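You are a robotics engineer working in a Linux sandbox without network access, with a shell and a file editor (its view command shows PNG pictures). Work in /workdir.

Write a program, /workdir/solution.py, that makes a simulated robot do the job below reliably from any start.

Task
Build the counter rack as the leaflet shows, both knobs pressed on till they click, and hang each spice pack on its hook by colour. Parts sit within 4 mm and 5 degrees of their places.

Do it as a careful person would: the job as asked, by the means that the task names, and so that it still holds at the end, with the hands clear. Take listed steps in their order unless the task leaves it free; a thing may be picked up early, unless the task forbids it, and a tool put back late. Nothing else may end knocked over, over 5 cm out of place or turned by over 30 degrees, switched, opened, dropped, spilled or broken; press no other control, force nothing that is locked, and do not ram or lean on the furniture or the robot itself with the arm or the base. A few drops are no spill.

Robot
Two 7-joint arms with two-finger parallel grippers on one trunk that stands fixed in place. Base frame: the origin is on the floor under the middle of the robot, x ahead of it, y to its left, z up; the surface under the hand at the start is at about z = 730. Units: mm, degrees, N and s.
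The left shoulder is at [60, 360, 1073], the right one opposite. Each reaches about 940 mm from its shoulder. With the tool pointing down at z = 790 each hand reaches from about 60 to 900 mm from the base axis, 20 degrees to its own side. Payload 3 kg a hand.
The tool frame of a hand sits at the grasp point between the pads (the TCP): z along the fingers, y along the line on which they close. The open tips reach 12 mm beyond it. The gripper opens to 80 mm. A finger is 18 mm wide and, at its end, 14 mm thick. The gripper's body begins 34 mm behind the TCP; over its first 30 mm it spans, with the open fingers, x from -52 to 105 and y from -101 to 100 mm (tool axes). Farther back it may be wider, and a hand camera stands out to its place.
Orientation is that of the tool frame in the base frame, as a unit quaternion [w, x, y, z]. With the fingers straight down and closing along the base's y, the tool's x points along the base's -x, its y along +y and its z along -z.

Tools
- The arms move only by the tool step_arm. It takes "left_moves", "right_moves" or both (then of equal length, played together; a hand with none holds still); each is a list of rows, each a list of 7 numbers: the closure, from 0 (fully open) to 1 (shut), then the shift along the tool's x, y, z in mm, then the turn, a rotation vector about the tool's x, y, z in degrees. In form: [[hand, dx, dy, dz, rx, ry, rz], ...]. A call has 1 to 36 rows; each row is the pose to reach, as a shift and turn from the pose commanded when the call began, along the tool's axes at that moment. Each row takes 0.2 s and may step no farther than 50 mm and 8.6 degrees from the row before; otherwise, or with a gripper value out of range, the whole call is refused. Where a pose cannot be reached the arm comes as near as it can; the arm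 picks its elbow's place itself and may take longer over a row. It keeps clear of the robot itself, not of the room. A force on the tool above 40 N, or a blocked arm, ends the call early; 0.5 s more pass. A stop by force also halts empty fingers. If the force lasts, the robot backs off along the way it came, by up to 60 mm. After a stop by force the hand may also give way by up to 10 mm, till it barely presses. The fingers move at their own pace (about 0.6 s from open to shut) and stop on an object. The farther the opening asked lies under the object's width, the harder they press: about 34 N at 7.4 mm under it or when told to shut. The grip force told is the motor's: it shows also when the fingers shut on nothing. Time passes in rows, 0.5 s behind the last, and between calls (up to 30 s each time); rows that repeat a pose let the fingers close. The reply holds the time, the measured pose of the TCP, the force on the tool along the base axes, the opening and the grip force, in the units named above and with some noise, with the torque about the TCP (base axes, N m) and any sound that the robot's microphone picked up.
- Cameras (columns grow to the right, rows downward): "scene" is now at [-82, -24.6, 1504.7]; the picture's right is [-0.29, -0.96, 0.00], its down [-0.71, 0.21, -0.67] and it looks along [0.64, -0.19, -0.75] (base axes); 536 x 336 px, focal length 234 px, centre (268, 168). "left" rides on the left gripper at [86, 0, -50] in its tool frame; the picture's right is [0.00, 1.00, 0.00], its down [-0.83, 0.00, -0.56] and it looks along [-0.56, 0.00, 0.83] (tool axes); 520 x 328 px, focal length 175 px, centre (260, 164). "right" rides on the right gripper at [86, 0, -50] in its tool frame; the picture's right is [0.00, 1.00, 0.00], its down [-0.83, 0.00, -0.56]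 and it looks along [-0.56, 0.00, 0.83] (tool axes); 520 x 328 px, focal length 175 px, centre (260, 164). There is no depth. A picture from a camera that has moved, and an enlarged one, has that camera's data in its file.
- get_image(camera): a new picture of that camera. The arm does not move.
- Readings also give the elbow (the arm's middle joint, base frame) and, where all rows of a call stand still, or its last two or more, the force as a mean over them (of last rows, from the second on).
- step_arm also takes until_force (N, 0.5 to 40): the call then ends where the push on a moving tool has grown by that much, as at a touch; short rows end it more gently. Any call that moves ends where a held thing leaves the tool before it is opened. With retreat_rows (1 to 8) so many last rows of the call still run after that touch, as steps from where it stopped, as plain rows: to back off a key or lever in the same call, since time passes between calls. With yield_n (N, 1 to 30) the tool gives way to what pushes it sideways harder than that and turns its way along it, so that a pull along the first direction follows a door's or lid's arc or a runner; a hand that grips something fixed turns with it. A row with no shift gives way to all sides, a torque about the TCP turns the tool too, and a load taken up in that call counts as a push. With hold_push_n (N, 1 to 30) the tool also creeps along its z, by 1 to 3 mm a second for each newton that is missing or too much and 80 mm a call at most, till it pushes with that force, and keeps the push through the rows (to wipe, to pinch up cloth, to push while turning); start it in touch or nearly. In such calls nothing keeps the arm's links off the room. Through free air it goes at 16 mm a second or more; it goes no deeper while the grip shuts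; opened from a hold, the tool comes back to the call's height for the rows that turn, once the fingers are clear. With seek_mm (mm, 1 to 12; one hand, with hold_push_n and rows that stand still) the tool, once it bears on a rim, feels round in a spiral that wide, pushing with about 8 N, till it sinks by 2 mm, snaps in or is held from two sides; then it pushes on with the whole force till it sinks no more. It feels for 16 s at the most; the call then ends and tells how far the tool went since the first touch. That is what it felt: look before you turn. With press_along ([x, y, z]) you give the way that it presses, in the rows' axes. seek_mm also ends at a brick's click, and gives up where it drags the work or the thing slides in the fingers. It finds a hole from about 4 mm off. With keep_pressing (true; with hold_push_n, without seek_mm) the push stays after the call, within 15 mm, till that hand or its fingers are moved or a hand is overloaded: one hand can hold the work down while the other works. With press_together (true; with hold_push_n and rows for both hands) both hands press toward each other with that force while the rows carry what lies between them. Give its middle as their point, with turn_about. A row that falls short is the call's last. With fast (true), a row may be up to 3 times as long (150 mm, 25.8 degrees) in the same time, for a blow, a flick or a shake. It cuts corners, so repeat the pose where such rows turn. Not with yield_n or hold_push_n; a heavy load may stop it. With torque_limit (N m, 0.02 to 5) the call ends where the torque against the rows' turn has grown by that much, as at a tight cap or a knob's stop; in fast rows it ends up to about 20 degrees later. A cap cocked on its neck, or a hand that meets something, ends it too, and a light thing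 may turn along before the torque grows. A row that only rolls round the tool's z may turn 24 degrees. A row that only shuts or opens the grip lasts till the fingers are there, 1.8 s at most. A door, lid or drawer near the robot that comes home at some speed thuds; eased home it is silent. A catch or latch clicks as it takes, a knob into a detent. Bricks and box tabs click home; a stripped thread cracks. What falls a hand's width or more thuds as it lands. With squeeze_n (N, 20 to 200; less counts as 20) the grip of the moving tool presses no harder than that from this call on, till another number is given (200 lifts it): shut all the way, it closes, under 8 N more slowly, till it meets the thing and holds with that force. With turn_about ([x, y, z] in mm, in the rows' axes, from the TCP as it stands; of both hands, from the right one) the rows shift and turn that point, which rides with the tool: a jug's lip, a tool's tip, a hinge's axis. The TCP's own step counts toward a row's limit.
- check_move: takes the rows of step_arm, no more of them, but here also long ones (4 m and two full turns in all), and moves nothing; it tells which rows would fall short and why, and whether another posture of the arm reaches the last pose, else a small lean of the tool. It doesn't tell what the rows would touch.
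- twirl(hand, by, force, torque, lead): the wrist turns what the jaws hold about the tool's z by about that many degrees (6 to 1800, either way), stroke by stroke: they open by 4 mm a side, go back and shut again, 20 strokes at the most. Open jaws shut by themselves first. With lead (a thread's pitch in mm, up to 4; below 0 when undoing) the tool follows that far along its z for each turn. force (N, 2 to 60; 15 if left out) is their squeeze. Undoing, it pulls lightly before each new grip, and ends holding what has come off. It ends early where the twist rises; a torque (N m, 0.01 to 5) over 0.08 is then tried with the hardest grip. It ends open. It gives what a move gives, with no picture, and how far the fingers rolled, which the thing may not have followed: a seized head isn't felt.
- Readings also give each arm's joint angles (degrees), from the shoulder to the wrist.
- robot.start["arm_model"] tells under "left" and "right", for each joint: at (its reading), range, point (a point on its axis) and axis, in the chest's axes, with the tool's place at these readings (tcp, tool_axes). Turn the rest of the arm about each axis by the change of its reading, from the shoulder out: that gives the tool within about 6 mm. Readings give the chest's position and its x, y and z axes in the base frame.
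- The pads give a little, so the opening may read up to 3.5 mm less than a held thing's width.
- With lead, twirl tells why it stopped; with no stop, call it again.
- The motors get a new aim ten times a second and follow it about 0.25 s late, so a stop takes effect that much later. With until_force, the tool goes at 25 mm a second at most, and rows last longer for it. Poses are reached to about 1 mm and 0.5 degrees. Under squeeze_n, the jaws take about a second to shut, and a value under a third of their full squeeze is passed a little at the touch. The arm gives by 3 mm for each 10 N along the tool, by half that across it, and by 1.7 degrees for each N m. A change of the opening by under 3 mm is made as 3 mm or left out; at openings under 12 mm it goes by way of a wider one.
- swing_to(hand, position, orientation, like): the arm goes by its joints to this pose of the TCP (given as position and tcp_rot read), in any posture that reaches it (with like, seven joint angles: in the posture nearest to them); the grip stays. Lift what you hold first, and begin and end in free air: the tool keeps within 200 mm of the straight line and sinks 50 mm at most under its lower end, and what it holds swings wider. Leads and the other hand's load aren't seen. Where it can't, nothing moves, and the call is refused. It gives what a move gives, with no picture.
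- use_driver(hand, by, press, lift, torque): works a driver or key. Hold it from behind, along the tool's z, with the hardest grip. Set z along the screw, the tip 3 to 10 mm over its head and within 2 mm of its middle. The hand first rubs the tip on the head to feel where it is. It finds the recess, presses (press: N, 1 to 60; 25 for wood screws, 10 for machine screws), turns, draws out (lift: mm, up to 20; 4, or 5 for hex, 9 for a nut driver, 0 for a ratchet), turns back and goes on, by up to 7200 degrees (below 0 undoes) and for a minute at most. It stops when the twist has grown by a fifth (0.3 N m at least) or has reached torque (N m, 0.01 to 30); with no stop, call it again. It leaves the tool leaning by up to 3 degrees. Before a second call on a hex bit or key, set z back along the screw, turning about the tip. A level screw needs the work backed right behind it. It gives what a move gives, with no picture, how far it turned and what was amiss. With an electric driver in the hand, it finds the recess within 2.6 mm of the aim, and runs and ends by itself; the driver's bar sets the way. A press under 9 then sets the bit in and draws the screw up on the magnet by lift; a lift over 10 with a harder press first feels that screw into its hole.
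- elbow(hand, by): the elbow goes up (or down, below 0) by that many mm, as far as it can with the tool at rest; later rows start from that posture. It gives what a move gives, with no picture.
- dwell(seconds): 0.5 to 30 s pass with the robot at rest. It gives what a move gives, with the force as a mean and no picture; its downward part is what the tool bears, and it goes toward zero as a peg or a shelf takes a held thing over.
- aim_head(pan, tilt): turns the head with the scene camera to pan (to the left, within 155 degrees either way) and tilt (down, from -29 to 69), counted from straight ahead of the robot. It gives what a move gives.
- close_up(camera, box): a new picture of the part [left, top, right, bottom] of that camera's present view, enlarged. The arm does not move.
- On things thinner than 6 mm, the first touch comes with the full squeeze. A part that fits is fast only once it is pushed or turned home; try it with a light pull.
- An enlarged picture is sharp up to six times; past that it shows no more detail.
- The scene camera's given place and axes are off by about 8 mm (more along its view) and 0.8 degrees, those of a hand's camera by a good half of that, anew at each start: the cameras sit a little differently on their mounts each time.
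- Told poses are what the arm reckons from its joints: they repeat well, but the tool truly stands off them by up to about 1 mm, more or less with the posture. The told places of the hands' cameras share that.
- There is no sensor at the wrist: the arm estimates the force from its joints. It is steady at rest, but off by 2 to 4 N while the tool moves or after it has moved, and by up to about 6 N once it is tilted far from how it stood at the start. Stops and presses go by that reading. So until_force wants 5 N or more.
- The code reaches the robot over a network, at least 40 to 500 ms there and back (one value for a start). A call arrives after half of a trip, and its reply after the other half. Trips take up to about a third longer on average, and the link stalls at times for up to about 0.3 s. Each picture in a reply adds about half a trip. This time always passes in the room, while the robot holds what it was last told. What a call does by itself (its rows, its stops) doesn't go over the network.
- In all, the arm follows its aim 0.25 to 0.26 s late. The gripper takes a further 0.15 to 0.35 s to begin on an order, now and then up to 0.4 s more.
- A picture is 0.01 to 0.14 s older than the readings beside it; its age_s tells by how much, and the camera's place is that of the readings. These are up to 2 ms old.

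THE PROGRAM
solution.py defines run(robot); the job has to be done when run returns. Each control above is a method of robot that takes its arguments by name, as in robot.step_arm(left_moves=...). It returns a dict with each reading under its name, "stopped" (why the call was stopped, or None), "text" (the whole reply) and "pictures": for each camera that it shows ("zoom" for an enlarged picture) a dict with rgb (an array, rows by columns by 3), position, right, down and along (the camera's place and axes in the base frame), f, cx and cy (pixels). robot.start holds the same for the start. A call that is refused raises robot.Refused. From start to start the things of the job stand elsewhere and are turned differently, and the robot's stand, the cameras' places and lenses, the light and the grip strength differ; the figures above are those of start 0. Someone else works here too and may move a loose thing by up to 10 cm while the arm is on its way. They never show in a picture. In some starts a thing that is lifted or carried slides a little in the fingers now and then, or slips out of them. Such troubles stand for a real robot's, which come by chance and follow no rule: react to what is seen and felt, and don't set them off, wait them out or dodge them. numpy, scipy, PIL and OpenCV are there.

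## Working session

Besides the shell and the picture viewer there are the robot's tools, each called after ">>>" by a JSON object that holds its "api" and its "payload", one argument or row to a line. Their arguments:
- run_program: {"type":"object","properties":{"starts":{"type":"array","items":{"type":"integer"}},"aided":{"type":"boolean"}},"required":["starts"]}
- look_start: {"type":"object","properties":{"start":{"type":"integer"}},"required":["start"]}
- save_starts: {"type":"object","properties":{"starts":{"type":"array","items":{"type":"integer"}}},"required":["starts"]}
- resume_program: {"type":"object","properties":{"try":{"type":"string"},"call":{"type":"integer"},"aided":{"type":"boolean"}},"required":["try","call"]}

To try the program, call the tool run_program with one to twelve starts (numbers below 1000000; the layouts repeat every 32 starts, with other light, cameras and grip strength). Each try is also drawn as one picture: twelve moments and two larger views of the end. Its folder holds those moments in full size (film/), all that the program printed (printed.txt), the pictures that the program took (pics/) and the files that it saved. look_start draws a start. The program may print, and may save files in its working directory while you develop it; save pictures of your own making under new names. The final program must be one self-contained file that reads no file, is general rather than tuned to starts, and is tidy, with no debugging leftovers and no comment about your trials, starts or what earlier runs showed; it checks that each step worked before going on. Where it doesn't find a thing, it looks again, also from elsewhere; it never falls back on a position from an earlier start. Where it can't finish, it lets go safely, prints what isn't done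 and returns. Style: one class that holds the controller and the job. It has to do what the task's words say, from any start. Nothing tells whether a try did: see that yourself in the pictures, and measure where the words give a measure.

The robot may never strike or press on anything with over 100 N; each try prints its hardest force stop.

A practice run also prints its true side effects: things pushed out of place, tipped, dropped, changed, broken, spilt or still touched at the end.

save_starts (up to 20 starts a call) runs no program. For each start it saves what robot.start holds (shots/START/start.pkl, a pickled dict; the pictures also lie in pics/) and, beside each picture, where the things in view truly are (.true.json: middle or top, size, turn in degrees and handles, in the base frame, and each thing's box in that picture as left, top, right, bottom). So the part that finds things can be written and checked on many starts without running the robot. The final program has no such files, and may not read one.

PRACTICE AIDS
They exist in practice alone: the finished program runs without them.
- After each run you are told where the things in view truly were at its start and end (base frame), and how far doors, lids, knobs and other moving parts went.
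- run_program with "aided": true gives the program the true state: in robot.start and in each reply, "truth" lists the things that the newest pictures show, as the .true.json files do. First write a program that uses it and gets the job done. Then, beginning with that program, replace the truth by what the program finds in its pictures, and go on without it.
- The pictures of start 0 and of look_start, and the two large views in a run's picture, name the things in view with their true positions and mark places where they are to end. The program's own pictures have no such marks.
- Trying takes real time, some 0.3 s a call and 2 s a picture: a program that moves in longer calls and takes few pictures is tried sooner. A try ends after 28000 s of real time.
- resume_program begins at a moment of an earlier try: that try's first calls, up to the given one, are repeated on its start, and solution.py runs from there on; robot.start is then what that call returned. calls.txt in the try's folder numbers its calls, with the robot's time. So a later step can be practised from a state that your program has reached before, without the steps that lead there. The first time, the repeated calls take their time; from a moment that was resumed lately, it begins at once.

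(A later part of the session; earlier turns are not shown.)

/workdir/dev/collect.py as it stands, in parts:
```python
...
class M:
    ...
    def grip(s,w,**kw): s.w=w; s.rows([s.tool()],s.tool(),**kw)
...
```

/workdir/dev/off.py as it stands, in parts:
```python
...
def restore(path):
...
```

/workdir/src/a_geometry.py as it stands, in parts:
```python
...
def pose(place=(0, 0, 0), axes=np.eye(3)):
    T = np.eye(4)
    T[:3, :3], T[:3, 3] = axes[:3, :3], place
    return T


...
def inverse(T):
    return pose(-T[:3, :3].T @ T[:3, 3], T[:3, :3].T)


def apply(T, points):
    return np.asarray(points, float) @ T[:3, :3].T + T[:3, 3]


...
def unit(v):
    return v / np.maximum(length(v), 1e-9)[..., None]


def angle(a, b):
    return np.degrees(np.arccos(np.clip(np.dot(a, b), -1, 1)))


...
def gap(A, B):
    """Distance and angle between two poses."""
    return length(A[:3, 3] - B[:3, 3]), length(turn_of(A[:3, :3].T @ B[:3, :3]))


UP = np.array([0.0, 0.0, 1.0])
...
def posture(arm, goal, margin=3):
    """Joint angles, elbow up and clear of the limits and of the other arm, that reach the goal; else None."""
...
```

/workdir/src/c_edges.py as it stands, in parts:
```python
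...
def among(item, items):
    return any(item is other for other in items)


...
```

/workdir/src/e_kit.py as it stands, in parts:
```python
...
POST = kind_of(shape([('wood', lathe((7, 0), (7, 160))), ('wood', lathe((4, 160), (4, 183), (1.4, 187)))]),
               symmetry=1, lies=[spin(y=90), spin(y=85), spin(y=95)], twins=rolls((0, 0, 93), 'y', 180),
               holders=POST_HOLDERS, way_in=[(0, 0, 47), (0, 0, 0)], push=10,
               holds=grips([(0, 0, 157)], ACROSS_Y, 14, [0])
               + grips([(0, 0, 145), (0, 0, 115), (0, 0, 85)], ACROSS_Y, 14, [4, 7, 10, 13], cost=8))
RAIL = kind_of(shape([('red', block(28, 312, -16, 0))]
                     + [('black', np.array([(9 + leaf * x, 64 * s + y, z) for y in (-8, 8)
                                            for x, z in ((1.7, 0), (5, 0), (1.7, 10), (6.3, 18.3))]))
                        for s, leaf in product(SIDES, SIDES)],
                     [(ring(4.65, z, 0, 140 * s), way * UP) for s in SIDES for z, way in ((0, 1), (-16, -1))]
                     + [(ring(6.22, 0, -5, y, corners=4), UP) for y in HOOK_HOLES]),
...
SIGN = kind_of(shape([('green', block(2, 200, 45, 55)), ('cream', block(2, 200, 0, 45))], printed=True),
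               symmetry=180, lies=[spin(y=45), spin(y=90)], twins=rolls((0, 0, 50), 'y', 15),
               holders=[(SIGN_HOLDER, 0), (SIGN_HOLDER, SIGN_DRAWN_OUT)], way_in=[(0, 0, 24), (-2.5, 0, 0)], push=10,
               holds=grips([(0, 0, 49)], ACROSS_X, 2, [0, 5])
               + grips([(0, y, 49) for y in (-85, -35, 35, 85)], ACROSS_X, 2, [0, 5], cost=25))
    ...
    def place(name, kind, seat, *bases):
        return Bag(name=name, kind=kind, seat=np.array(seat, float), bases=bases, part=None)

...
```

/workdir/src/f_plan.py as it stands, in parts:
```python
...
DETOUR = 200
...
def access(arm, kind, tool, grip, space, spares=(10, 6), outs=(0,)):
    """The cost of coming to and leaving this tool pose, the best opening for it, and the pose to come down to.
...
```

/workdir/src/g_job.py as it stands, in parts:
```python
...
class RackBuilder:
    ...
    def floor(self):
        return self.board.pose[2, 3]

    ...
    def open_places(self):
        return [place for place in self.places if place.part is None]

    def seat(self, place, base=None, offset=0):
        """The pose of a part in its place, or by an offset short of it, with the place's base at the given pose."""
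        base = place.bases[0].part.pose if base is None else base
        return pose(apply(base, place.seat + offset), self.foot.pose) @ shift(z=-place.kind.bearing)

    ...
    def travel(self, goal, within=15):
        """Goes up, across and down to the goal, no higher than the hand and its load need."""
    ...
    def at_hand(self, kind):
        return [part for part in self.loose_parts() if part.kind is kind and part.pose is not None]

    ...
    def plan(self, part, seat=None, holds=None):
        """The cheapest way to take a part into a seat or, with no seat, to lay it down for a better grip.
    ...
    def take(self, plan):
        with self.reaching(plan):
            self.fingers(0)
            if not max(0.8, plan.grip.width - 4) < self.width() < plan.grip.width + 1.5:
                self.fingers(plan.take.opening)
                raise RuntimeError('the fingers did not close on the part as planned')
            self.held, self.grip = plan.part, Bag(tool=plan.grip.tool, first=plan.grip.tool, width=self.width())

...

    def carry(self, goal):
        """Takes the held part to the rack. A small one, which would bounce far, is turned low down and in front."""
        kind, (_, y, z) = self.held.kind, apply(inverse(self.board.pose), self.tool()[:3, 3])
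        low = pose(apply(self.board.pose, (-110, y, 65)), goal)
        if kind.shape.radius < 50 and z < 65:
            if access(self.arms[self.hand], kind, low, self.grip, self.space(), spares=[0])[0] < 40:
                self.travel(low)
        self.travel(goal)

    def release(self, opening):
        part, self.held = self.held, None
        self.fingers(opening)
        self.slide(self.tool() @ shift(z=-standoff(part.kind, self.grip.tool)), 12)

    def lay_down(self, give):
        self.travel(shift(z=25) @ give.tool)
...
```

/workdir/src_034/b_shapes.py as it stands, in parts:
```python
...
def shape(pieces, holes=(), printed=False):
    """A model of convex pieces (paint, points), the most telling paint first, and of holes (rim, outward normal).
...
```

```bash
cd /workdir; cp -r src src_036; sed -n '/===== yellow pack/,$p' runs/036_start217/log.txt | grep -v -E "offset|swing" | head -48 | cut -c1-200; echo; sed -n '/===== sign/,$p' runs/036_start212/log.txt | grep -v -E "swing" | head -40| cut -c1-200; grep -h -B1 -A1 "TROUBLE.*slipped" runs/036*/log.txt | grep "travel failed" | cut -c1-260
```

```text
2142 c365 ===== yellow pack
2174 c370   search turmeric 0.64 [  3.1 -238.8  0. ][ 0.2 -0.6 0.5]
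2174 c370 locate d059 turmeric
2175 c370 plan seat 49 0.6s right w 2.4 [   1.8 -258.9  124.8] y90 l[ 1. -1.] 20.4 9 -> [ -2.8  13.5 196.2] y90 l[0. 0.] 12.4 40
2192 c373   measure d060 0.80 [] 2 free [-0.9 -0.5 -0.  -0.1  0.9 -0.3] base 
2205 c377   grip 2.1 [-0.6, 0.6, -1.3] [ -32.   33.    7.  104.   -5.   44. -112.]
2223 c378   lose turmeric [ -1.9 -147.3 219.9][-0.1 0.1 0.3]
2223 c378     step_arm  stopped in row 18 (right hand): the held thing left the tool; the comm : thud [-0.3, 1.1, -0.5] [  -1.6 -167.   344.8] y90 l[0. 0.]
2223 c378     travel failed [   2.  -258.3  124.5] y90 l[ 1. -0.] [ -32.   33.    7.  104.   -5.   44. -112.] -> [-59.5  13.2 206.2] y90 l[0. 0.] at [  -1.6 -167.   344.8] y90 l[0. 0.] [ -28.   12.   
2223 c378 TROUBLE RuntimeError('the part slipped out of the fingers')
2227 c380 ===== review
2275 c388   measure d061 0.95 [] 4 free [-2.  -0.   0.2 -0.7 -4.  -1.2] base [-1.9 -0.6  0.2 -0.1 -0.4  0.2]
2278 c388   measure d062 0.96 [] 4 free [-1.1 -1.1 -0.3 -0.7  0.1 -0.3] base [-1.  -1.3  0.  -0.  -0.2  0.2]
2281 c388   measure d063 0.77 [] 4 free [-2.  -0.5  0.2  0.5 -0.1 -0.8] base [-1.7 -1.   0.2  0.  -0.1  0.2]
2283 c388   measure d064 0.83 [] 4 free [-1.9 -1.1  0.1  1.1  0.3  0.2] base [-1.4 -1.   0.1 -0.  -0.1  0.2]
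2285 c388   measure d065 0.90 [] 4 free [-1.  -1.1 -0.6  0.8 -1.   0.3] base [-1.1 -1.1  0.1 -0.  -0.1  0.2]
2288 c388   measure d066 0.71 [] 4 free [-3.  -0.8 -0.5 -0.3 -0.3  0.1] base [-2.7 -0.9 -0.7 -0.3 -2.9 -0.3]
2288 c388 ===== yellow pack
2332 c393 survey d067 [  -1.7 -147.6   20. ] missing ['turmeric']
2406 c409   search turmeric 0.30 [ 33. -162.8  28.9][177.2 43.3 85.3]
2412 c409   search turmeric 0.63 [  1.1 -142.5  39.4][-177.5  0.1  88. ]
2417 c409 survey d070 [-45. 290.  20.] missing []
2474 c415   search turmeric 0.70 [  1.3 -141.7  40.7][-177.2  0.3  88.5]
2474 c415 locate d071 turmeric
2475 c415 plan seat inf 0.2s
2475 c415 plan lay inf 0.2s
2475 c415 plan makeshift inf 0.1s
2485 c415 rake inf
2485 c415 TROUBLE RuntimeError('the hand cannot get at the part')
2510 c417 ===== yellow pack
2544 c422   search turmeric 0.68 [  1.7 -141.3  40.7][-176.7  0.2  87.6]
2544 c422 locate d072 turmeric
2545 c422 plan seat inf 0.3s
2546 c422 plan lay inf 0.3s
2548 c422 plan makeshift inf 0.3s
2576 c422 rake inf
2576 c422 TROUBLE RuntimeError('the hand cannot get at the part')
2614 c424 ===== yellow pack
2642 c430   search turmeric 0.71 [  1. -141.9  41. ][-177.1  0.2  88.1]
2642 c430 locate d073 turmeric
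2642 c430 plan seat inf 0.3s
2642 c430 plan lay inf 0.3s
2643 c430 plan makeshift inf 0.3s
2667 c430 rake inf
2667 c430 TROUBLE RuntimeError('the hand cannot get at the part')
2700 c432 ===== yellow pack
2727 c437   search turmeric 0.69 [  2. -141.2  39.4][-176.4  0.1  87.4]
2727 c437 locate d074 turmeric

2872 c468 ===== sign
2903 c474   search sign 0.79 [ 107.3 -158.2  -1.3][-0.2 -0.9 0.2]
2903 c474 locate d075 sign
2908 c474 plan seat 78 1.8s right w 2 [ 107.5 -243.4   54. ] y90 l[ 0. -0.] 20 37 -> [ 37.3 -84.7 233.8] y90 l[ 0. -0.] 12 6
2927 c477   measure d076 0.89 [] 2 free [-0.8 -0.4 -0.   0.2 -0.7 -0.1] base 
2945 c483   grip 1.9 [-0.8, 1.0, 2.0] [ -11.   29.   -1.  126.    1.   25. -102.]
2978 c486   measure d077 0.89 [89, 89, 58, 80, 88, 89, 89, 79, 79] 2 hand [-1.4  0.9  1.   1.1  0.3  0.1] base [-2.6  0.2 -0.6 -0.1 -0.3 -0.1]
3006 c489   measure d078 0.88 [88, 88, 59, 79, 80, 89, 89, 79, 78] 2 hand [ 0.5 -0.   0.6  0.  -0.2 -0.1] base [-3.2  0.3 -0.  -0.  -0.2  0. ]
3041 c494   press True 10.0 from [ 1.7 -0.4 23.5] to [ 0.7  0.5 -1.7] [0.4, -0.2, 9.1]
3057 c498   measure d079 0.73 [71, 71, 72, 73, 70, 68] 2 free [-1.   0.1  0.2  0.  -0.8  0.2] base [-3.8  0.9  1.3 -0.  -0.1 -0.1]
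3057 c498   offset sign 0.79 [-1.6  0.1 -2.7  0.1 -1.5  0. ]
3095 c506   measure d080 0.90 [74, 80, 90, 89, 89, 78] 4 free [-4.5  0.4  1.7 -0.1 -3.1 -0.1] base [-3.8  0.2  0.4 -0.  -0.3 -0. ]
3095 c506   offset sign 0.91 [-2.2  0.2 -1.2 -0.  -4.6 -0. ]
3095 c506 TROUBLE RuntimeError('the sign does not sit right')
3106 c508 ===== review
3143 c517   measure d081 0.90 [] 4 free [-2.7 -0.1 -0.1  1.7  0.2  8. ] base [-3.   0.4  0.5  0.1 -0.5 -0.1]
3143 c517   offset left knob 0.20 [-0.3 -0.  -1.5 -0.5 -1.7  0. ]
3147 c517   measure d082 0.94 [] 4 free [-3.5  0.5 -0.2 -1.6 -4.   2.1] base [-3.4  0.5  0.3  0.2 -0.3  0. ]
3147 c517   offset right knob 0.18 [ 0.2  0.5 -1.3  1.8  0.2 -0. ]
3152 c517   measure d083 0.71 [] 4 free [-6.  -0.6 -0.2 -0.8  0.5  2.3] base [-4.4  0.4 -0.6 -0.2 -0.5 -0.6]
3152 c517   offset green pack 0.63 [ 0.7  0.  -0.8  0.6  1.1  2.9]
3156 c517   measure d084 0.72 [] 4 free [-6.2  0.1 -0.1 -0.8 -0.7  0.2] base [-4.3  0.7 -0.5 -0.5  0.3 -1.7]
3156 c517   offset yellow pack 0.38 [ 0.8 -0.6 -0.6 -0.4 -1.7  0.7]
3160 c517   measure d085 0.70 [] 4 free [-6.4  0.4  0.6 -0.9 -0.4 -0.3] base [-5.5  0.4 -0.8 -0.1 -2.5 -0.6]
3160 c517   offset red pack 0.46 [-1.8  1.2 -0.1  0.4  1.6  0.2]
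3166 c517   measure d086 0.71 [] 4 free [-6.2  1.3 -0.6  0.2  0.6  0.5] base [-5.4  0.7 -0.8 -0.4 -3.1 -0.2]
3166 c517   offset blue pack 0.21 [-0.   0.7 -1.3  0.5 -0.6  0.3]
3166 c517 ===== sign
3199 c523   search sign 0.61 [ 32.4  0.9 179.2][-0.2 -3.2 0.2]
3199 c523 locate d087 sign
3199 c523 plan seat 14 0.1s right w 2 [ 29.7   0.7 228.2] y90 l[ 0. -3.] 20 7 -> [ 37.3   0.3 228.8] y90 l[ 0. -0.] 12 7
3213 c526   measure d088 0.86 [] 2 free [-0.3 -0.   0.1 -0.1 -0.6  0.1] base 
3221 c529   grip 2.2 [-2.2, 3.3, 1.7] [ -2.  -4.  18. 141.   0.  39. -74.]
3241 c532   measure d089 0.91 [91, 91, 91, 73, 90, 90, 90, 91, 77] 2 hand [0.  0.8 2.1 1.5 0.1 0.1] base [-4.1  0.3 -1.  -0.1 -0.  -0.1]
3264 c535   measure d090 0.91 [90, 91, 83, 78, 90, 90, 91, 91, 77] 2 hand [-0.4  0.1  0.4 -0.3  0.1  0. ] base [-4.4  1.  -1.2 -0.1 -0.2 -0.1]
3289 c537     step_arm  stopped in row 5 (right hand): the force on the tool changed by as muc  [0.2, 2.0, 2.0] [ 32.8   1.  228.5] y90 l[-0.  1.]
3289 c537   press True 10.0 from [ 3.  -0.1 23.5] to [ 1.5 -0.  -1.5] [0.2, 2.0, 2.0]
3303 c541   measure d091 0.81 [64, 83, 83, 82, 71, 70] 2 free [-0.6  0.4  0.3  0.2 -0.4  0.1] base [-4.7  0.8  0.  -0.1 -0.1  0. ]
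3303 c541   offset sign 0.70 [-1.2  0.6 -2.4  0.1 -0.7  0. ]
3303 c541 ===== straighten
1030 c124     travel failed [-152.7   -1.7   21.3] y90 l[15. -0.] [   8.   18.   11.  155.   76.   11. -148.] -> [ 27.5  -1.4 230.3] y90 l[15.  0.] at [-96.2   3.8 182.5] y90 l[15.  0.] [   5.  -10.    5.  156.   28.   35. -104.]
2325 c405     travel failed [-110.2  394.9   65.3] y-180 l[0. 0.] [  30.   36.   21.  114.  -21.   34. -115.] -> [ 19.4 -96.1 231.9] y-180 l[ 0. -0.] at [-10.1 236.9 266.4] y-180 l[ 0. -0.] [  12.    9.   22.  118.   -4.   54. -144.]
2786 c456     travel failed [-166.   378.5   21.1] y-91 l[-29.   1.] [  48.   44.   12.  100.  -25.   65. -194.] -> [-121.   213.5   53.9] y90 l[-60.   0.] at [-138.7  280.1  112.2] y165 l[-47.   0.] [  61.   33.   -7.  107.  -22.   81. -100.]
2118 c311     travel failed [-173.4  204.1   19. ] y-156 l[ 21. -42.] [  29.   26.   19.  144. -149.   41.  -16.] -> [-122.3  233.9   68.8] y-135 l[-31.  31.] at [-173.2  204.6  197.7] y-156 l[ 20. -42.] [  26.   -6.   18.  150. -128.   15.  -36.]
2412 c348     travel failed [-109.6  237.3   65.2] y-180 l[0. 0.] [   8.   29.   33.  130.  -33.   29. -113.] -> [ 18.5 -95.5 231.8] y-180 l[ 0. -0.] at [-109.6  237.8  220.1] y-180 l[0. 0.] [  -5.    7.   49.  130.   -8.   45. -130.]
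2102 c369     travel failed [ -88.3 -261.1  124.7] y90 l[-1. -1.] [  -1.    5.  -23.  150.    4.   25. -117.] -> [-59.3  77.3 204.5] y90 l[0. 0.] at [ -87.7 -261.2  177.9] y90 l[-1. -1.] [  -1.   -4.  -23.  149.   -3.   34. -112.]
2223 c378     travel failed [   2.  -258.3  124.5] y90 l[ 1. -0.] [ -32.   33.    7.  104.   -5.   44. -112.] -> [-59.5  13.2 206.2] y90 l[0. 0.] at [  -1.6 -167.   344.8] y90 l[0. 0.] [ -28.   12.   11.  102.   -2.   67. -106.]
1526 c249     travel failed [-110.1  293.1   66.4] y180 l[ 0. 15.] [  16.   40.   22.  103.   -7.   52. -140.] -> [ 18.8 -31.5 234.2] y-180 l[ 0. 15.] at [-39.3 178.6 246.8] y-180 l[ 0. 15.] [   3.   24.   23.   98.   -3.   73. -153.]
```

```bash
cd /workdir && python - <<'EOF'
from sub import sub
s=open('src/g_job.py').read()
a=s.index('    def carry('); b=s.index('    def release(')
new='''    def carry(self, goal):
        """Takes the held part to the goal. What goes on the rail travels low and in front, not over the rack."""
        kind, board, space = self.held.kind, self.board.pose, self.space()
        load = apply(goal @ inverse(self.grip.tool), kind.shape.cloud) - goal[:3, 3]
        for tool in [] if among(kind, (POST, RAIL, SIGN)) else [self.tool(), goal]:
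            y = apply(inverse(board), tool[:3, 3])[1]
            for x, lift in ((-120, 40), (-100, 60), (-100, 120)):
                stop = pose(apply(board, (x, y, lift - load[:, 2].min())), goal)
                if (space.tree.query(load + stop[:3, 3])[0].min() > 12
                        and access(self.arms[self.hand], kind, stop, self.grip, space, spares=[0])[0] < 50):
                    self.travel(stop)
                    break
        self.travel(goal)

'''
open('src/g_job.py','w').write(s[:a]+new+s[b:])
EOF
awk 'length>120' src/*.py; cat > dev/t40.py <<'EOF'
from off import *
import re
for d in sys.argv[1:]:
  for m in re.finditer(r'c(\d+) ===== (hook \d|\w+ knob|\w+ pack)',open(f'../runs/{d}/log.txt').read()):
    s=restore(f'../runs/{d}/state_{m[1]}.pkl'); place=s.open_places()[0]; seat=s.seat(place); parts=s.at_hand(place.kind)
    if not parts: continue
    part=min(parts,key=lambda part: gap(part.pose, seat)[0] + 2 * angle(part.pose[:3, 2], UP) + 100 * part.tries); part.tries+=1
    p=s.plan(part,seat)
    if p.cost>DETOUR: continue
    s.hand=p.hand; st=Bag(tool=p.take.tool,j=posture(s.arms[p.hand],p.take.tool)); out=[]
    s.tool=lambda: st.tool; s.joints=lambda: st.j
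    def play(way):
        out.append(f"^{max(w[2,3] for w in way)-s.floor():.0f} {apply(inverse(s.board.pose),way[-1][:3,3]).round()}({len(way)})"); st.tool=way[-1]; st.j=posture(s.arms[p.hand],way[-1]); return True
    s.play=play; s.held=part; s.grip=p.grip
    hover = s.seat(place, offset=part.kind.way_in[0] + 20 * unit(part.kind.way_in[0]))
    s.carry(hover @ inverse(seat) @ p.give.tool)
    print(d[-3:],m[2],apply(inverse(s.board.pose),p.take.tool[:3,3]).round(),*out,flush=True)
EOF
cd dev; export PYTHONWARNINGS=ignore; python t40.py 034_start207 036_start214 > /tmp/1.txt & python t40.py 034_start204 036_start219 > /tmp/2.txt; wait; cat /tmp/1.txt /tmp/2.txt | sed 's/\. / /g; s/\.\]/]/g; s/  */ /g'
```

```text
207 left knob [-140 243 16] ^60 [-120 243 58](15) ^78 [-120 140 58](7) ^233 [ 28 140 233](14)
207 right knob [-175 357 18] ^57 [-120 357 57](11) ^237 [ 28 -142 232](33)
207 hook 2 [-80 280 31] ^80 [-120 280 69](7) ^249 [ 20 32 231](23)
207 hook 3 [ 34 305 29] ^69 [-120 305 69](8) ^249 [ 20 -32 231](26)
207 hook 1 [-131 160 29] ^180 [-120 160 71](18) ^171 [-120 96 71](14) ^234 [ 19 96 234](14)
207 hook 4 [-85 396 29] ^71 [-120 396 71](14) ^251 [ 19 -96 234](33)
207 green pack [ -88 -260 124] ^245 [-100 -259 245](6) ^242 [-100 78 185](13) ^204 [-58 78 204](2)
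207 yellow pack [ 1 -259 126] ^245 [-100 -259 245](8) ^245 [-100 13 245](9) ^226 [-59 13 204](2)
207 red pack [ -90 -346 126] ^186 [-120 -346 165](6) ^325 [-59 -51 205](25)
207 blue pack [ 2 -346 127] ^187 [-120 -346 165](9) ^204 [ -58 -115 204](10)
214 left knob [-214 222 17] ^60 [-120 222 58](20) ^58 [-120 140 58](3) ^233 [ 27 140 233](14)
214 right knob [-145 200 18] ^58 [-120 200 58](5) ^198 [-120 -140 58](27) ^233 [ 28 -140 233](14)
214 hook 2 [-81 280 30] ^80 [-120 280 69](7) ^189 [-120 32 69](22) ^232 [ 19 32 232](13)
214 hook 3 [ 38 307 26] ^69 [-120 307 69](9) ^189 [-120 -32 69](26) ^232 [ 19 -32 232](13)
214 hook 1 [-120 336 31] ^72 [-120 336 72](25) ^192 [-120 96 72](22) ^235 [ 15 96 235](13)
214 hook 4 [-160 200 26] ^140 [-120 200 69](34) ^189 [-120 -96 69](24) ^232 [ 20 -96 232](13)
214 green pack [ -89 -260 126] ^185 [-120 -260 165](6) ^185 [-120 77 165](14) ^205 [-59 77 204](5)
214 yellow pack [ 3 -260 126] ^186 [-120 -260 165](9) ^185 [-120 13 165](12) ^205 [-59 13 205](5)
214 red pack [ -88 -348 126] ^186 [-120 -348 165](6) ^185 [-120 -50 165](14) ^206 [-59 -50 206](5)
214 blue pack [ 2 -347 127] ^186 [-120 -347 165](9) ^185 [-120 -114 165](11) ^205 [ -58 -114 205](5)
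204 left knob [-218 -268 18] ^180 [-120 140 58](34) ^233 [ 27 140 233](14)
204 hook 2 [ -2 226 33] ^160 [-120 226 71](16) ^71 [-120 32 71](7) ^234 [ 14 32 234](13)
204 hook 3 [-87 239 28] ^160 [-120 239 69](49) ^189 [-120 -32 69](22) ^231 [ 19 -32 231](14)
204 hook 1 [ -9 300 30] ^100 [-120 300 71](41) ^211 [-120 96 71](22) ^234 [ 19 96 234](15)
204 hook 4 [-132 357 27] ^69 [-120 357 69](17) ^189 [-120 -96 69](29) ^231 [ 19 -96 231](14)
204 green pack [ -88 -258 126] ^186 [-120 -258 165](6) ^185 [-120 77 165](15) ^225 [-58 77 207](7)
204 yellow pack [ 2 -259 126] ^186 [-120 -259 165](10) ^185 [-120 13 165](13) ^203 [-59 13 203](5)
204 red pack [ -86 -347 125] ^185 [-120 -347 165](7) ^185 [-120 -51 165](13) ^206 [-59 -51 206](5)
204 blue pack [ 4 -348 125] ^185 [-120 -348 165](10) ^185 [-120 -115 165](11) ^205 [ -59 -115 205](5)
219 left knob [-195 183 17] ^58 [-120 183 58](19) ^58 [-120 140 58](2) ^232 [ 28 140 232](14)
219 right knob [-215 -143 17] ^180 [-100 -143 77](26) ^177 [-100 -138 77](12) ^232 [ 27 -138 232](12)
219 hook 2 [-33 259 28] ^69 [-120 259 69](8) ^189 [-120 32 69](21) ^232 [ 20 32 232](13)
219 hook 3 [-146 305 27] ^69 [-120 305 69](8) ^189 [-120 -32 69](25) ^232 [ 19 -32 232](13)
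219 hook 1 [ 53 348 27] ^69 [-120 348 69](31) ^189 [-120 96 69](22) ^232 [ 20 96 232](13)
219 hook 4 [-54 401 29] ^72 [-120 401 71](27) ^251 [-120 -96 72](39) ^235 [ 16 -96 235](13)
219 green pack [ -88 -260 126] ^186 [-120 -260 165](7) ^205 [-120 78 165](16) ^205 [-59 78 205](5)
219 yellow pack [ 2 -260 126] ^186 [-120 -260 165](9) ^205 [-120 12 165](14) ^205 [-59 12 205](5)
219 red pack [ -89 -347 127] ^187 [-120 -347 165](6) ^205 [-120 -51 165](16) ^206 [-59 -51 206](5)
219 blue pack [ 4 -348 126] ^186 [-120 -348 165](10) ^185 [-120 -115 165](11) ^225 [ -59 -115 207](7)
```

```bash
cd /workdir && diff -r src_036 src; wc -l src/*.py; cat mk.sh; cat dev/t40.py
```

```text
diff -r src_036/g_job.py src/g_job.py
500,505c500,510
<         """Takes the held part to the rack. A small one, which would bounce far, is turned low down and in front."""
<         kind, (_, y, z) = self.held.kind, apply(inverse(self.board.pose), self.tool()[:3, 3])
<         low = pose(apply(self.board.pose, (-110, y, 65)), goal)
<         if kind.shape.radius < 50 and z < 65:
<             if access(self.arms[self.hand], kind, low, self.grip, self.space(), spares=[0])[0] < 40:
<                 self.travel(low)
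---
>         """Takes the held part to the goal. What goes on the rail travels low and in front, not over the rack."""
>         kind, board, space = self.held.kind, self.board.pose, self.space()
>         load = apply(goal @ inverse(self.grip.tool), kind.shape.cloud) - goal[:3, 3]
>         for tool in [] if among(kind, (POST, RAIL, SIGN)) else [self.tool(), goal]:
>             y = apply(inverse(board), tool[:3, 3])[1]
>             for x, lift in ((-120, 40), (-100, 60), (-100, 120)):
>                 stop = pose(apply(board, (x, y, lift - load[:, 2].min())), goal)
>                 if (space.tree.query(load + stop[:3, 3])[0].min() > 12
>                         and access(self.arms[self.hand], kind, stop, self.grip, space, spares=[0])[0] < 50):
>                     self.travel(stop)
>                     break
  161 src/a_geometry.py
   84 src/b_shapes.py
  206 src/c_edges.py
  288 src/d_search.py
  131 src/e_kit.py
  349 src/f_plan.py
  766 src/g_job.py
 1985 total
#!/bin/sh
# mk.sh [debug|final] [extra files]
cd /workdir; m=$1; shift
cat src/*.py > solution.py
[ "$m" = debug ] && cat dev/debug.py "$@" >> solution.py
python -m py_compile solution.py && wc -l solution.py
from off import *
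import re
for d in sys.argv[1:]:
  for m in re.finditer(r'c(\d+) ===== (hook \d|\w+ knob|\w+ pack)',open(f'../runs/{d}/log.txt').read()):
    s=restore(f'../runs/{d}/state_{m[1]}.pkl'); place=s.open_places()[0]; seat=s.seat(place); parts=s.at_hand(place.kind)
    if not parts: continue
    part=min(parts,key=lambda part: gap(part.pose, seat)[0] + 2 * angle(part.pose[:3, 2], UP) + 100 * part.tries); part.tries+=1
    p=s.plan(part,seat)
    if p.cost>DETOUR: continue
    s.hand=p.hand; st=Bag(tool=p.take.tool,j=posture(s.arms[p.hand],p.take.tool)); out=[]
    s.tool=lambda: st.tool; s.joints=lambda: st.j
    def play(way):
        out.append(f"^{max(w[2,3] for w in way)-s.floor():.0f} {apply(inverse(s.board.pose),way[-1][:3,3]).round()}({len(way)})"); st.tool=way[-1]; st.j=posture(s.arms[p.hand],way[-1]); return True
    s.play=play; s.held=part; s.grip=p.grip
    hover = s.seat(place, offset=part.kind.way_in[0] + 20 * unit(part.kind.way_in[0]))
    s.carry(hover @ inverse(seat) @ p.give.tool)
    print(d[-3:],m[2],apply(inverse(s.board.pose),p.take.tool[:3,3]).round(),*out,flush=True)
```

```bash
cd /workdir && sed -n 1,420p src/g_job.py
```

```text
# ---------------------------------------------------------------- the robot at work

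class RackBuilder:
    """The controller and the job. A step that goes wrong raises RuntimeError and is begun again."""

    def __init__(self, robot):
        self.robot, self.reply = robot, robot.start
        self.dice = np.random.default_rng(1)
        self.arms = {hand: arm_from(robot.start, hand) for hand in ('right', 'left')}
        self.mounts = {hand: inverse(arm.tool) @ camera_in(robot.start['pictures'][hand])
                       for hand, arm in self.arms.items()}
        self.tints = {}
        self.hand = self.main = 'right'
        self.opening = 80
        self.held = self.grip = None
        self.clicked = self.sign_ready = self.upright = self.in_doubt = False
        self.foot = body(FOOT.shape, None)
        self.board = body(BOARD, shift(z=740))
        self.places = leaflet(self.foot)
        self.parts = [Bag(kind=place.kind, shape=place.kind.shape, pose=None, last=None, tries=0)
                      for place in self.places]

    # ------------------------------------------------------------ what is where

    def tool(self):
        return tool_in(self.reply, self.hand)

    def joints(self):
        return np.array(self.reply[self.hand + '_joint angles'])

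    def width(self):
        return self.reply[self.hand + '_grip_width']

    def floor(self):
        return self.board.pose[2, 3]

    def known(self, *without):
        """The bodies whose poses are known, but for the given ones and the one in the hand."""
        if self.foot.pose is None:
            return []
        return [thing for thing in (self.board, self.foot, *self.parts)
                if thing.pose is not None and not among(thing, (self.held, *without))]

    def space(self, *without):
        """What the hand and its load have to keep off."""
        points = np.vstack([apply(self.board.pose, OFF_LIMITS)]
                           + [apply(thing.pose, thing.shape.cloud) for thing in self.known(*without)])
        return Bag(points=points, tree=cKDTree(points), floor=self.floor())

    def zone(self, middle, radius, part=None):
        return Bag(middle=np.array(middle, float), radius=radius, part=part, floor=self.floor(), board=self.board.pose)

    def lose(self, part):
        part.last, part.pose = middle_of(part), None

    def open_places(self):
        return [place for place in self.places if place.part is None]

    def seat(self, place, base=None, offset=0):
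        """The pose of a part in its place, or by an offset short of it, with the place's base at the given pose."""
        base = place.bases[0].part.pose if base is None else base
        return pose(apply(base, place.seat + offset), self.foot.pose) @ shift(z=-place.kind.bearing)

    # ------------------------------------------------------------ moving

    def order(self, control, **arguments):
        """Makes one call, takes its readings and notices when the held part is gone."""
        self.reply = getattr(self.robot, control)(**arguments)
        self.clicked |= any(sound in self.reply['text'].partition('heard')[2] for sound in ('snap', 'click'))
        if self.held is not None:
            self.held.pose = self.tool() @ inverse(self.grip.tool)
            if self.width() < 0.8 or 'left the tool' in self.reply['text']:
                self.lose(self.held)
                self.held = None
                raise RuntimeError('the part slipped out of the fingers')

    def play(self, poses, **options):
        """Runs the tool through the poses; False where a force stopped it."""
        start = self.tool()
        for first in range(0, len(poses), 21):
            steps = [inverse(start) @ goal for goal in poses[first:first + 21]]
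            rows = np.array([[1 - self.opening / 80, *step[:3, 3], *turn_of(step)] for step in steps])
            self.order('step_arm', **{self.hand + '_moves': rows.tolist()}, **options)
            if self.reply['stopped']:
                return False
            start = start @ steps[-1]
        return True

    def slide(self, goal, pace=40, **options):
        return self.play(line(self.tool(), goal, pace) or [goal], **options)

    def settle(self, goal, within):
        """Goes straight to the goal and takes out what friction in the joints leaves of the way."""
        for _ in range(4):
            distance, twist = gap(self.tool(), goal)
            if distance < within and twist < 0.35:
                break
            if not self.slide(goal, 15, until_force=15):
                raise RuntimeError('the hand met something')
        if max(gap(self.tool(), goal)) > 3:
            raise RuntimeError('the arm fell short')

    def fingers(self, opening):
        self.opening = opening
        self.play([self.tool()])

    def travel(self, goal, within=15):
        """Goes up, across and down to the goal, no higher than the hand and its load need."""
        arm, start, space = self.arms[self.hand], self.tool(), self.space()
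        joints = posture(arm, goal)
        if joints is None:
            raise RuntimeError('a pose is out of reach')
        pace, opening = (45, self.opening) if self.held is None else (32, self.grip.width)

        def clearance(tool):
            gaps = [room(tool, opening, space.points, space.floor)]
            if self.held is not None:
                load = apply(tool @ inverse(self.grip.tool), self.held.shape.cloud[::3])
                gaps += [load[:, 2].min() - space.floor, space.tree.query(load, distance_upper_bound=20)[0].min() - 7]
            return min(gaps)

        up, over = Bag(tool=start, joints=self.joints()), Bag(tool=goal, joints=joints)
        ways, unseen = [], max(2 * part.shape.radius * (part.pose is None) for part in self.parts)
        least = max(space.floor + 40 + min(unseen, 180), min(start[2, 3], goal[2, 3]))
        for height in np.arange(least, max(least + 1, space.floor + 420), 20):
            for end in (up, over):
                higher = shift(z=max(0, height - end.tool[2, 3])) @ end.tool
                reached = solve(arm, higher, end.joints)
                if reached is not None:
                    end.tool, end.joints = higher, reached
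            top = max(up.tool[2, 3], over.tool[2, 3])
            across = [shift(z=min(0, top - tool[2, 3])) @ tool
                      for tool in sweep(arm, unwound(arm, up.joints), over.joints, pace)]
            ways.append((min(clearance(tool) for tool in [up.tool, *across]),
                         line(start, up.tool, pace / 2) + across + line(over.tool, goal, 25)))
            if ways[-1][0] > 11:
                break
        clear, way = max(ways, key=lambda way: way[0])
        if clear < min(0, room(start, opening, space.points, space.floor) - 3):
            raise RuntimeError('there is no free way for the hand')
        if not self.play(way):
            self.in_doubt = True
            raise RuntimeError('the hand met something')
        if np.abs(self.joints() - joints).max() > (30 if self.held is None else 75):
            if min(clearance(tool) for tool in sweep(arm, self.joints(), joints, 20)) > 12:
                self.swing(goal, joints)
        if max(gap(self.tool(), goal)) > within:
            raise RuntimeError('the arm fell short')

    def swing(self, goal, joints):
        """Goes to the goal by the joints, if the robot can, and so into the given posture."""
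        x, y, z, w = Rotation.from_matrix(goal[:3, :3]).as_quat().tolist()
        with suppress(self.robot.Refused):
            self.order('swing_to', hand=self.hand, position=goal[:3, 3].tolist(), orientation=[w, x, y, z],
                       like=joints.tolist())

    def rise(self, height):
        self.slide(shift(z=max(0, self.floor() + height - self.tool()[2, 3])) @ self.tool(), 30)

    def drawn_in(self, outward):
        """A tool pose high up and close to the arm's base, so many degrees round to its own side."""
        x, y, _ = self.arms[self.hand].points[0]
        return shift(x, y, self.floor() + 330) @ spin(z=outward * np.sign(y)) @ shift(x=410) @ DOWN

    def park(self):
        """Takes the hand out to its own side, out of the other's way and of the head's view."""
        aside = self.drawn_in(55)
        if self.foot.pose is None:
            self.rise(310)
            self.slide(shift(x=min(0, 470 - self.tool()[0, 3])) @ self.tool())
            self.swing(aside, posture(self.arms[self.hand], aside))
        elif gap(self.tool(), aside)[0] > 100:
            for stop in [aside] if self.hand == self.main else [self.drawn_in(-40), aside]:
                self.travel(stop)
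        if gap(self.tool(), aside)[0] > 100:
            raise RuntimeError('the arm did not get out of the way')

    def use(self, hand):
        if hand != self.hand:
            self.fingers(80)
            self.park()
            self.hand = hand
            if hand != self.main:
                self.travel(self.drawn_in(-40))
        if hand not in self.tints:
            self.adopt(hand, self.look(self.zone(middle_of(self.foot), 170), 4, head=False))

    # ------------------------------------------------------------ looking

    def cover(self, camera):
        """The bodies of the robot that may hide things from this camera."""
        boxes = [box(*corners.T) for corners in hand_boxes(self.width())]
        if camera != 'scene':
            return [screen(boxes[:8], self.tool())]
        links = [link for hand, arm in self.arms.items() for link in links_of(arm, self.reply[hand + '_joint angles'])]
        return [screen(boxes, self.tool()), screen(links, np.eye(4))]

    def head_sees(self, points, share):
        return hidden(points, self.mounts['scene'][:3, 3], hulls_of(self.cover('scene'))).mean() < 1 - share

    def shoot(self, camera, points, most=6):
        """A view from this camera, enlarged as far as still shows the points."""
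        if camera == 'scene':
            where = self.mounts[camera], self.cover(camera), (1.2, 0.03)
        else:
            where = self.tool() @ self.mounts[camera], self.cover(camera), (0.7, 0.06)
        whole = view_of(self.robot.start['pictures'][camera], *where)
        pixels = project(whole, points)[0].clip(0, whole.size)
        half = whole.size / 2 / np.clip((whole.size / (np.ptp(pixels, axis=0) + 1)).min(), 1, most)
        middle = np.clip((pixels.min(0) + pixels.max(0)) / 2, half, whole.size - half)
        reply = self.robot.close_up(camera=camera, box=np.r_[middle - half, middle + half].round(2).tolist())
        view = view_of(reply['pictures']['zoom'], *where)
        view.camera, view.paints = camera, paints_in(view, self.tints.get(camera, USUAL_TINT))
        return view

    def look(self, zone, count=3, head=True):
        """So many views of a zone, from sides as unlike as may be; one is the head's if the arm lets it see."""
        arm, hulls, space, views = self.arms[self.hand], hulls_of(self.known(zone.part)), self.space(), []
        rim = np.vstack([ring(zone.radius, 0), ring(zone.radius * 0.7, min(zone.radius, 120))]) + zone.middle
        rim = np.vstack([rim, zone.middle - UP * min(zone.radius, zone.middle[2] - zone.floor)])
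        height = max(165, zone.floor + 350 - zone.middle[2])
        stations = [station(self.mounts[self.hand], zone.middle, yaw + self.dice.uniform(0, 30), pitch, height)
                    for yaw, pitch in product(range(0, 360, 30), (8, -6, -20))]
        stations = [Bag(tool=tool, joints=posture(arm, tool, 10), eye=(tool @ self.mounts[self.hand])[:3, 3])
                    for tool in stations if room(tool, 80, space.points, space.floor) > 15]
        stations = [stand for stand in stations if stand.joints is not None]

        def merit(stand):
            way = unit(stand.eye - zone.middle)
            apart = min([42] + [angle(way, unit(view.pose[:3, 3] - zone.middle)) for view in views])
            wanted = zone.middle if zone.part else zone.middle + zone.radius * way
            blocked = hidden(wanted + ring(12, 0), stand.eye, hulls).mean()
            journey = np.abs(stand.joints - self.joints()).max()
            return apart - 0.3 * angle(way, UP) - 60 * blocked - 0.05 * journey

        while stations and len(views) < count:
            if head and self.head_sees((rim + zone.middle) / 2, 0.8):
                views.append(self.shoot('scene', rim))
                head = False
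            else:
                stations.sort(key=merit)
                self.travel(stations.pop().tool, within=np.inf)
                views.append(self.shoot(self.hand, rim))
        return views

    def find_foot(self):
        """Finds the foot roughly with the head, which looks round if need be."""
        picture = self.robot.start['pictures']['scene']
        for pan in (0, -35, 35, -15, 15, None):
            self.mounts['scene'] = camera_in(picture)
            view = self.shoot('scene', box((200, 900), (-700, 700), [self.floor()]), most=1)
            for spot in red_patches(view, self.floor()):
                close, level = self.shoot('scene', ring(230, 0) + spot), np.array([1, 1, 0.1, 0, 0, 1])
                probes = [colour_probe(FOOT.shape, close, [])]
                places = pose(spot) @ nudges(self.dice.uniform(-90, 90, (8000, 6)) * level)
                place = winnow(FOOT, places, lambda tried, reach: misfit(tried, probes, 2 * reach), self.dice, level)[0]
                found = body(FOOT.shape, place)
                if fit([close], [found], [freedom([found], (20, 20, 20, 0.5, 0.5, 5))]) > 0.6:
                    eye, way = close.pose[:3, 3], found.pose[:3, 3] - close.pose[:3, 3]
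                    place = pose(eye + way * (self.floor() - eye[2]) / way[2], spin(z=bearing(found.pose[:3, 0])))
                    self.foot.pose = self.board.pose = place
                    return
            if pan is not None:
                self.order('aim_head', pan=pan, tilt=48)
                picture = self.robot.get_image(camera='scene')['pictures']['scene']
        raise RuntimeError('the foot is not to be seen')

    def measure_foot(self):
        """Measures the foot from all round and by a touch, and with it where the hand's camera really sits."""
        arm, space, views = self.arms[self.hand], self.space(), []
        side = -np.sign(arm.points[0, 1])
        for yaw, pitch, y in ((0, 0, -230), (-85, 15, -120), (-65, -14, 120), (0, 32, 120), (0, 0, 230),
                              (90, 28, 120), (150, 25, 0), (80, -14, -150)):
            spot = apply(self.foot.pose, (0, side * y, 20))
            tool = station(self.mounts[self.hand], spot, bearing(spot - arm.points[0]) + side * yaw, pitch, 310)
            if posture(arm, tool, 7) is not None and room(tool, 80, space.points, space.floor) > 20:
                self.travel(tool)
                views.append(self.shoot(self.hand, apply(self.foot.pose, block(190, 400, 0, 50))))
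        align([self.foot], self.foot.pose, (12, 12, 4, 0.01, 0.01, 1.5), views, [], self.dice, coarse=4)
        self.calibrate(self.hand, views, [self.foot], freedom([self.foot], (20, 20, 20, 0.02, 0.02, 3)))
        self.board.pose = self.foot.pose
        self.foot.pose = shift(z=self.feel_foot()) @ self.foot.pose
        self.calibrate(self.hand, views, [self.foot], freedom([self.foot], (5, 5, 0.1, 0.02, 0.02, 1)))
        self.board.pose = self.foot.pose

    def feel_foot(self):
        """Touches the foot lightly; gives how much higher it is than it looked."""
        touching = self.foot.pose @ shift(z=16 + 12) @ DOWN
        self.opening = 30
        self.travel(shift(z=14) @ touching)
        missed = self.slide(shift(z=-16) @ touching, 1, until_force=7)
        higher = self.tool()[2, 3] - touching[2, 3]
        self.rise(100)
        return 0 if missed or abs(higher) > 11 else higher

    def calibrate(self, camera, views, things, *freedoms):
        """Corrects a camera's mount, and its views, so that the things appear where they are."""
        mount = freedom(views, (6, 0.6))
        if fit(views, things, [mount, *freedoms], self.known(self.board, *things), (12, 12, 8, 8, 5, 4, 3, 2)) < 0.65:
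            raise RuntimeError(f'the {camera} camera does not show the foot where it should be')
        self.remount(camera, views, mount.moved)
        self.tints[camera] = np.median([board_tint(view, self.foot.pose) for view in views], axis=0)

    def remount(self, camera, views, change):
        self.mounts[camera] = self.mounts[camera] @ change
        for view in views:
            view.pose = view.pose @ change

    def adopt(self, camera, views):
        """Calibrates a further camera on the foot and the board, once these are known."""
        ghost, eye = body(FOOT.shape, self.foot.pose), views[0].pose
        align([ghost], eye, (4, 4, 10, 0.7, 0.7, 0.7), views[:1], self.known(self.foot), self.dice, coarse=4)
        self.remount(camera, views, inverse(eye) @ self.foot.pose @ inverse(ghost.pose) @ eye)
        self.calibrate(camera, views, [self.foot, self.board])

    def survey(self, zones, wanted):
        """Looks zones over: forgets the loose parts that have left their places in them and finds missing ones.

        A faint find of the wanted kind gets a closer look.
        """
        looks = [(zone, self.look(zone)) for zone in zones]
        for (zone, views), part in product(looks, self.loose_parts()):
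            if views and part.pose is not None and length((middle_of(part) - zone.middle)[:2]) < zone.radius - 30:
                ghost = body(part.shape, part.pose)
                if fit(views, [ghost], [loose(ghost, (1, 1))], self.known(part), reaches=(3, 2)) < 0.4:
                    self.lose(part)
        absent = []
        for part in sorted(self.parts, key=lambda part: -len(part.shape.cloud)):
            if part.pose is None and not among(part.kind, absent):
                found = self.best_find(part, looks)
                if found.score > CLEAR:
                    part.pose, part.last = found.pose, None
                elif not (found.score > FAINT and part.kind is wanted and self.locate(part, found.pose)):
                    absent.append(part.kind)

    def best_find(self, part, looks, *hints):
        """Searches the views of zones for a part; the hints, its holders and the way to its seat are tried first."""
        kind = part.kind
        ready = [place for place in self.open_places() if place.kind is kind and place.bases[0].part][:1]
        hints = [*hints, *(self.board.pose @ shift(*holder) for holder in kind.holders),
                 *(self.seat(place, offset=share * kind.way_in[0]) for place in ready for share in (0, 0.25, 0.5))]
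        finds = [search(kind, views, self.known(part), zone, self.dice, hints) for zone, views in looks if views]
        return max(finds, key=lambda found: found.score, default=Bag(score=-1))

    def loose_parts(self):
        return [part for part in self.parts if not among(part, [place.part for place in self.places])]

    def at_hand(self, kind):
        return [part for part in self.loose_parts() if part.kind is kind and part.pose is not None]

    def seek(self, kind):
        """The loose parts of a kind. Lost parts are sought where they were last, then all over the board."""
        def around(x, y, radius):
            return self.zone(apply(self.board.pose, (x, y, 20)), radius)

        for part in self.parts:
            if part.pose is None and part.last is not None:
                x, y, _ = apply(inverse(self.board.pose), part.last)
                self.survey([around(x, y, 130 + part.shape.radius / 2)], part.kind)
                part.last = None
        if not self.at_hand(kind):
            self.survey([around(-45, y, 230) for y in (-270, 0, 290)], kind)
        for y, x in [*product((200, 400, 0, -200, -400), (-160, 50)), (400, 240), (-400, 240)]:
            if not self.at_hand(kind):
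                self.survey([around(x, y, 160)], kind)
        return self.at_hand(kind)

    def locate(self, part, hint):
        """Takes a close look from three sides at where a part should be, every other time without the head."""
        zone = self.zone(apply(hint, part.shape.middle), part.shape.radius + 25, part)
        found = self.best_find(part, [(zone, self.look(zone, head=part.tries % 2))], hint)
        if found.score > LIKELY:
            part.pose, part.last = found.pose, None
        return found.score > LIKELY

    def measure(self, part, place=None, views=None):
        """Fits a part, and what carries the place, to the views, or as the hand and the head see them now.

        Gives the share of the part's outline that was found, and the pose of the place's base.
        """
        bases = [base.part for base in place.bases] if place else []
        mouth = apply(bases[0].pose, place.seat) if place else middle_of(part)
        if not views:
            points = np.vstack([apply(part.pose, part.shape.marks), mouth])
            views = [self.shoot(self.hand, rounded(points, 12), 2.6)]
            views[0].doubt = 0.01, 0.01
            if self.head_sees(points, 0.2):
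                views.append(self.shoot('scene', rounded(points, 45)))

        def fitted(start, frame, doubt):
            others = self.known(part, *bases)
            return refit(body(part.shape, start), frame, doubt, bases, pose(mouth), views, others, self.dice)

        if part is self.held:
            doubt = (3, 0.7, 3, 0.6, 6, 0.6) if len(views) > 1 else (1.5, 0.35, 1.5, 0.3, 1, 0.3)
            best = self.fit_in_hand(fitted, doubt)
        else:
            doubt = 1.5, 1.5, 1.5 if place else 0.15, *[min(2.5, 100 / part.shape.radius)] * 3
            best = fitted(part.pose, pose(middle_of(part)), doubt)
        if place and part.kind is SIGN:
            # Its long edges fit just as well when it has slid along them.
            slid = [fitted(best.pose @ shift(y=y), best.pose, (0.5, 9, 0.5, 0.2, 0.5, 0.2)) for y in range(-45, 46, 18)]
            best = max(best, *slid, key=lambda found: found.share + 0.025 * (found is best))
        part.pose = best.pose
        return best.share, best.base

    def fit_in_hand(self, fitted, doubt):
        """The best fit of the held part: as it was gripped, as it was last seen, or slid down from there."""
        part, tool = self.held, self.tool()
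        caught_anew = abs(self.width() - self.grip.width) > 3
        slides = np.outer((18, 24, 30, 36) if caught_anew else (0, 7, 14), tool[:3, 1] * tool[2, 1] - UP)
        starts = [tool @ inverse(self.grip.first)] + [pose(slide) @ part.pose for slide in slides]

        def merit(found):
            inside = inverse(tool) @ found.pose
            moved = 2 * max(gap(inverse(inside), self.grip.first)) + max(gap(inverse(inside), self.grip.tool))
            return found.share - moved / 900 + pinched(part.shape, inside, self.width())

        best = max((fitted(start, tool @ shift(z=4), doubt) for start in starts), key=merit)
        if caught_anew:
```

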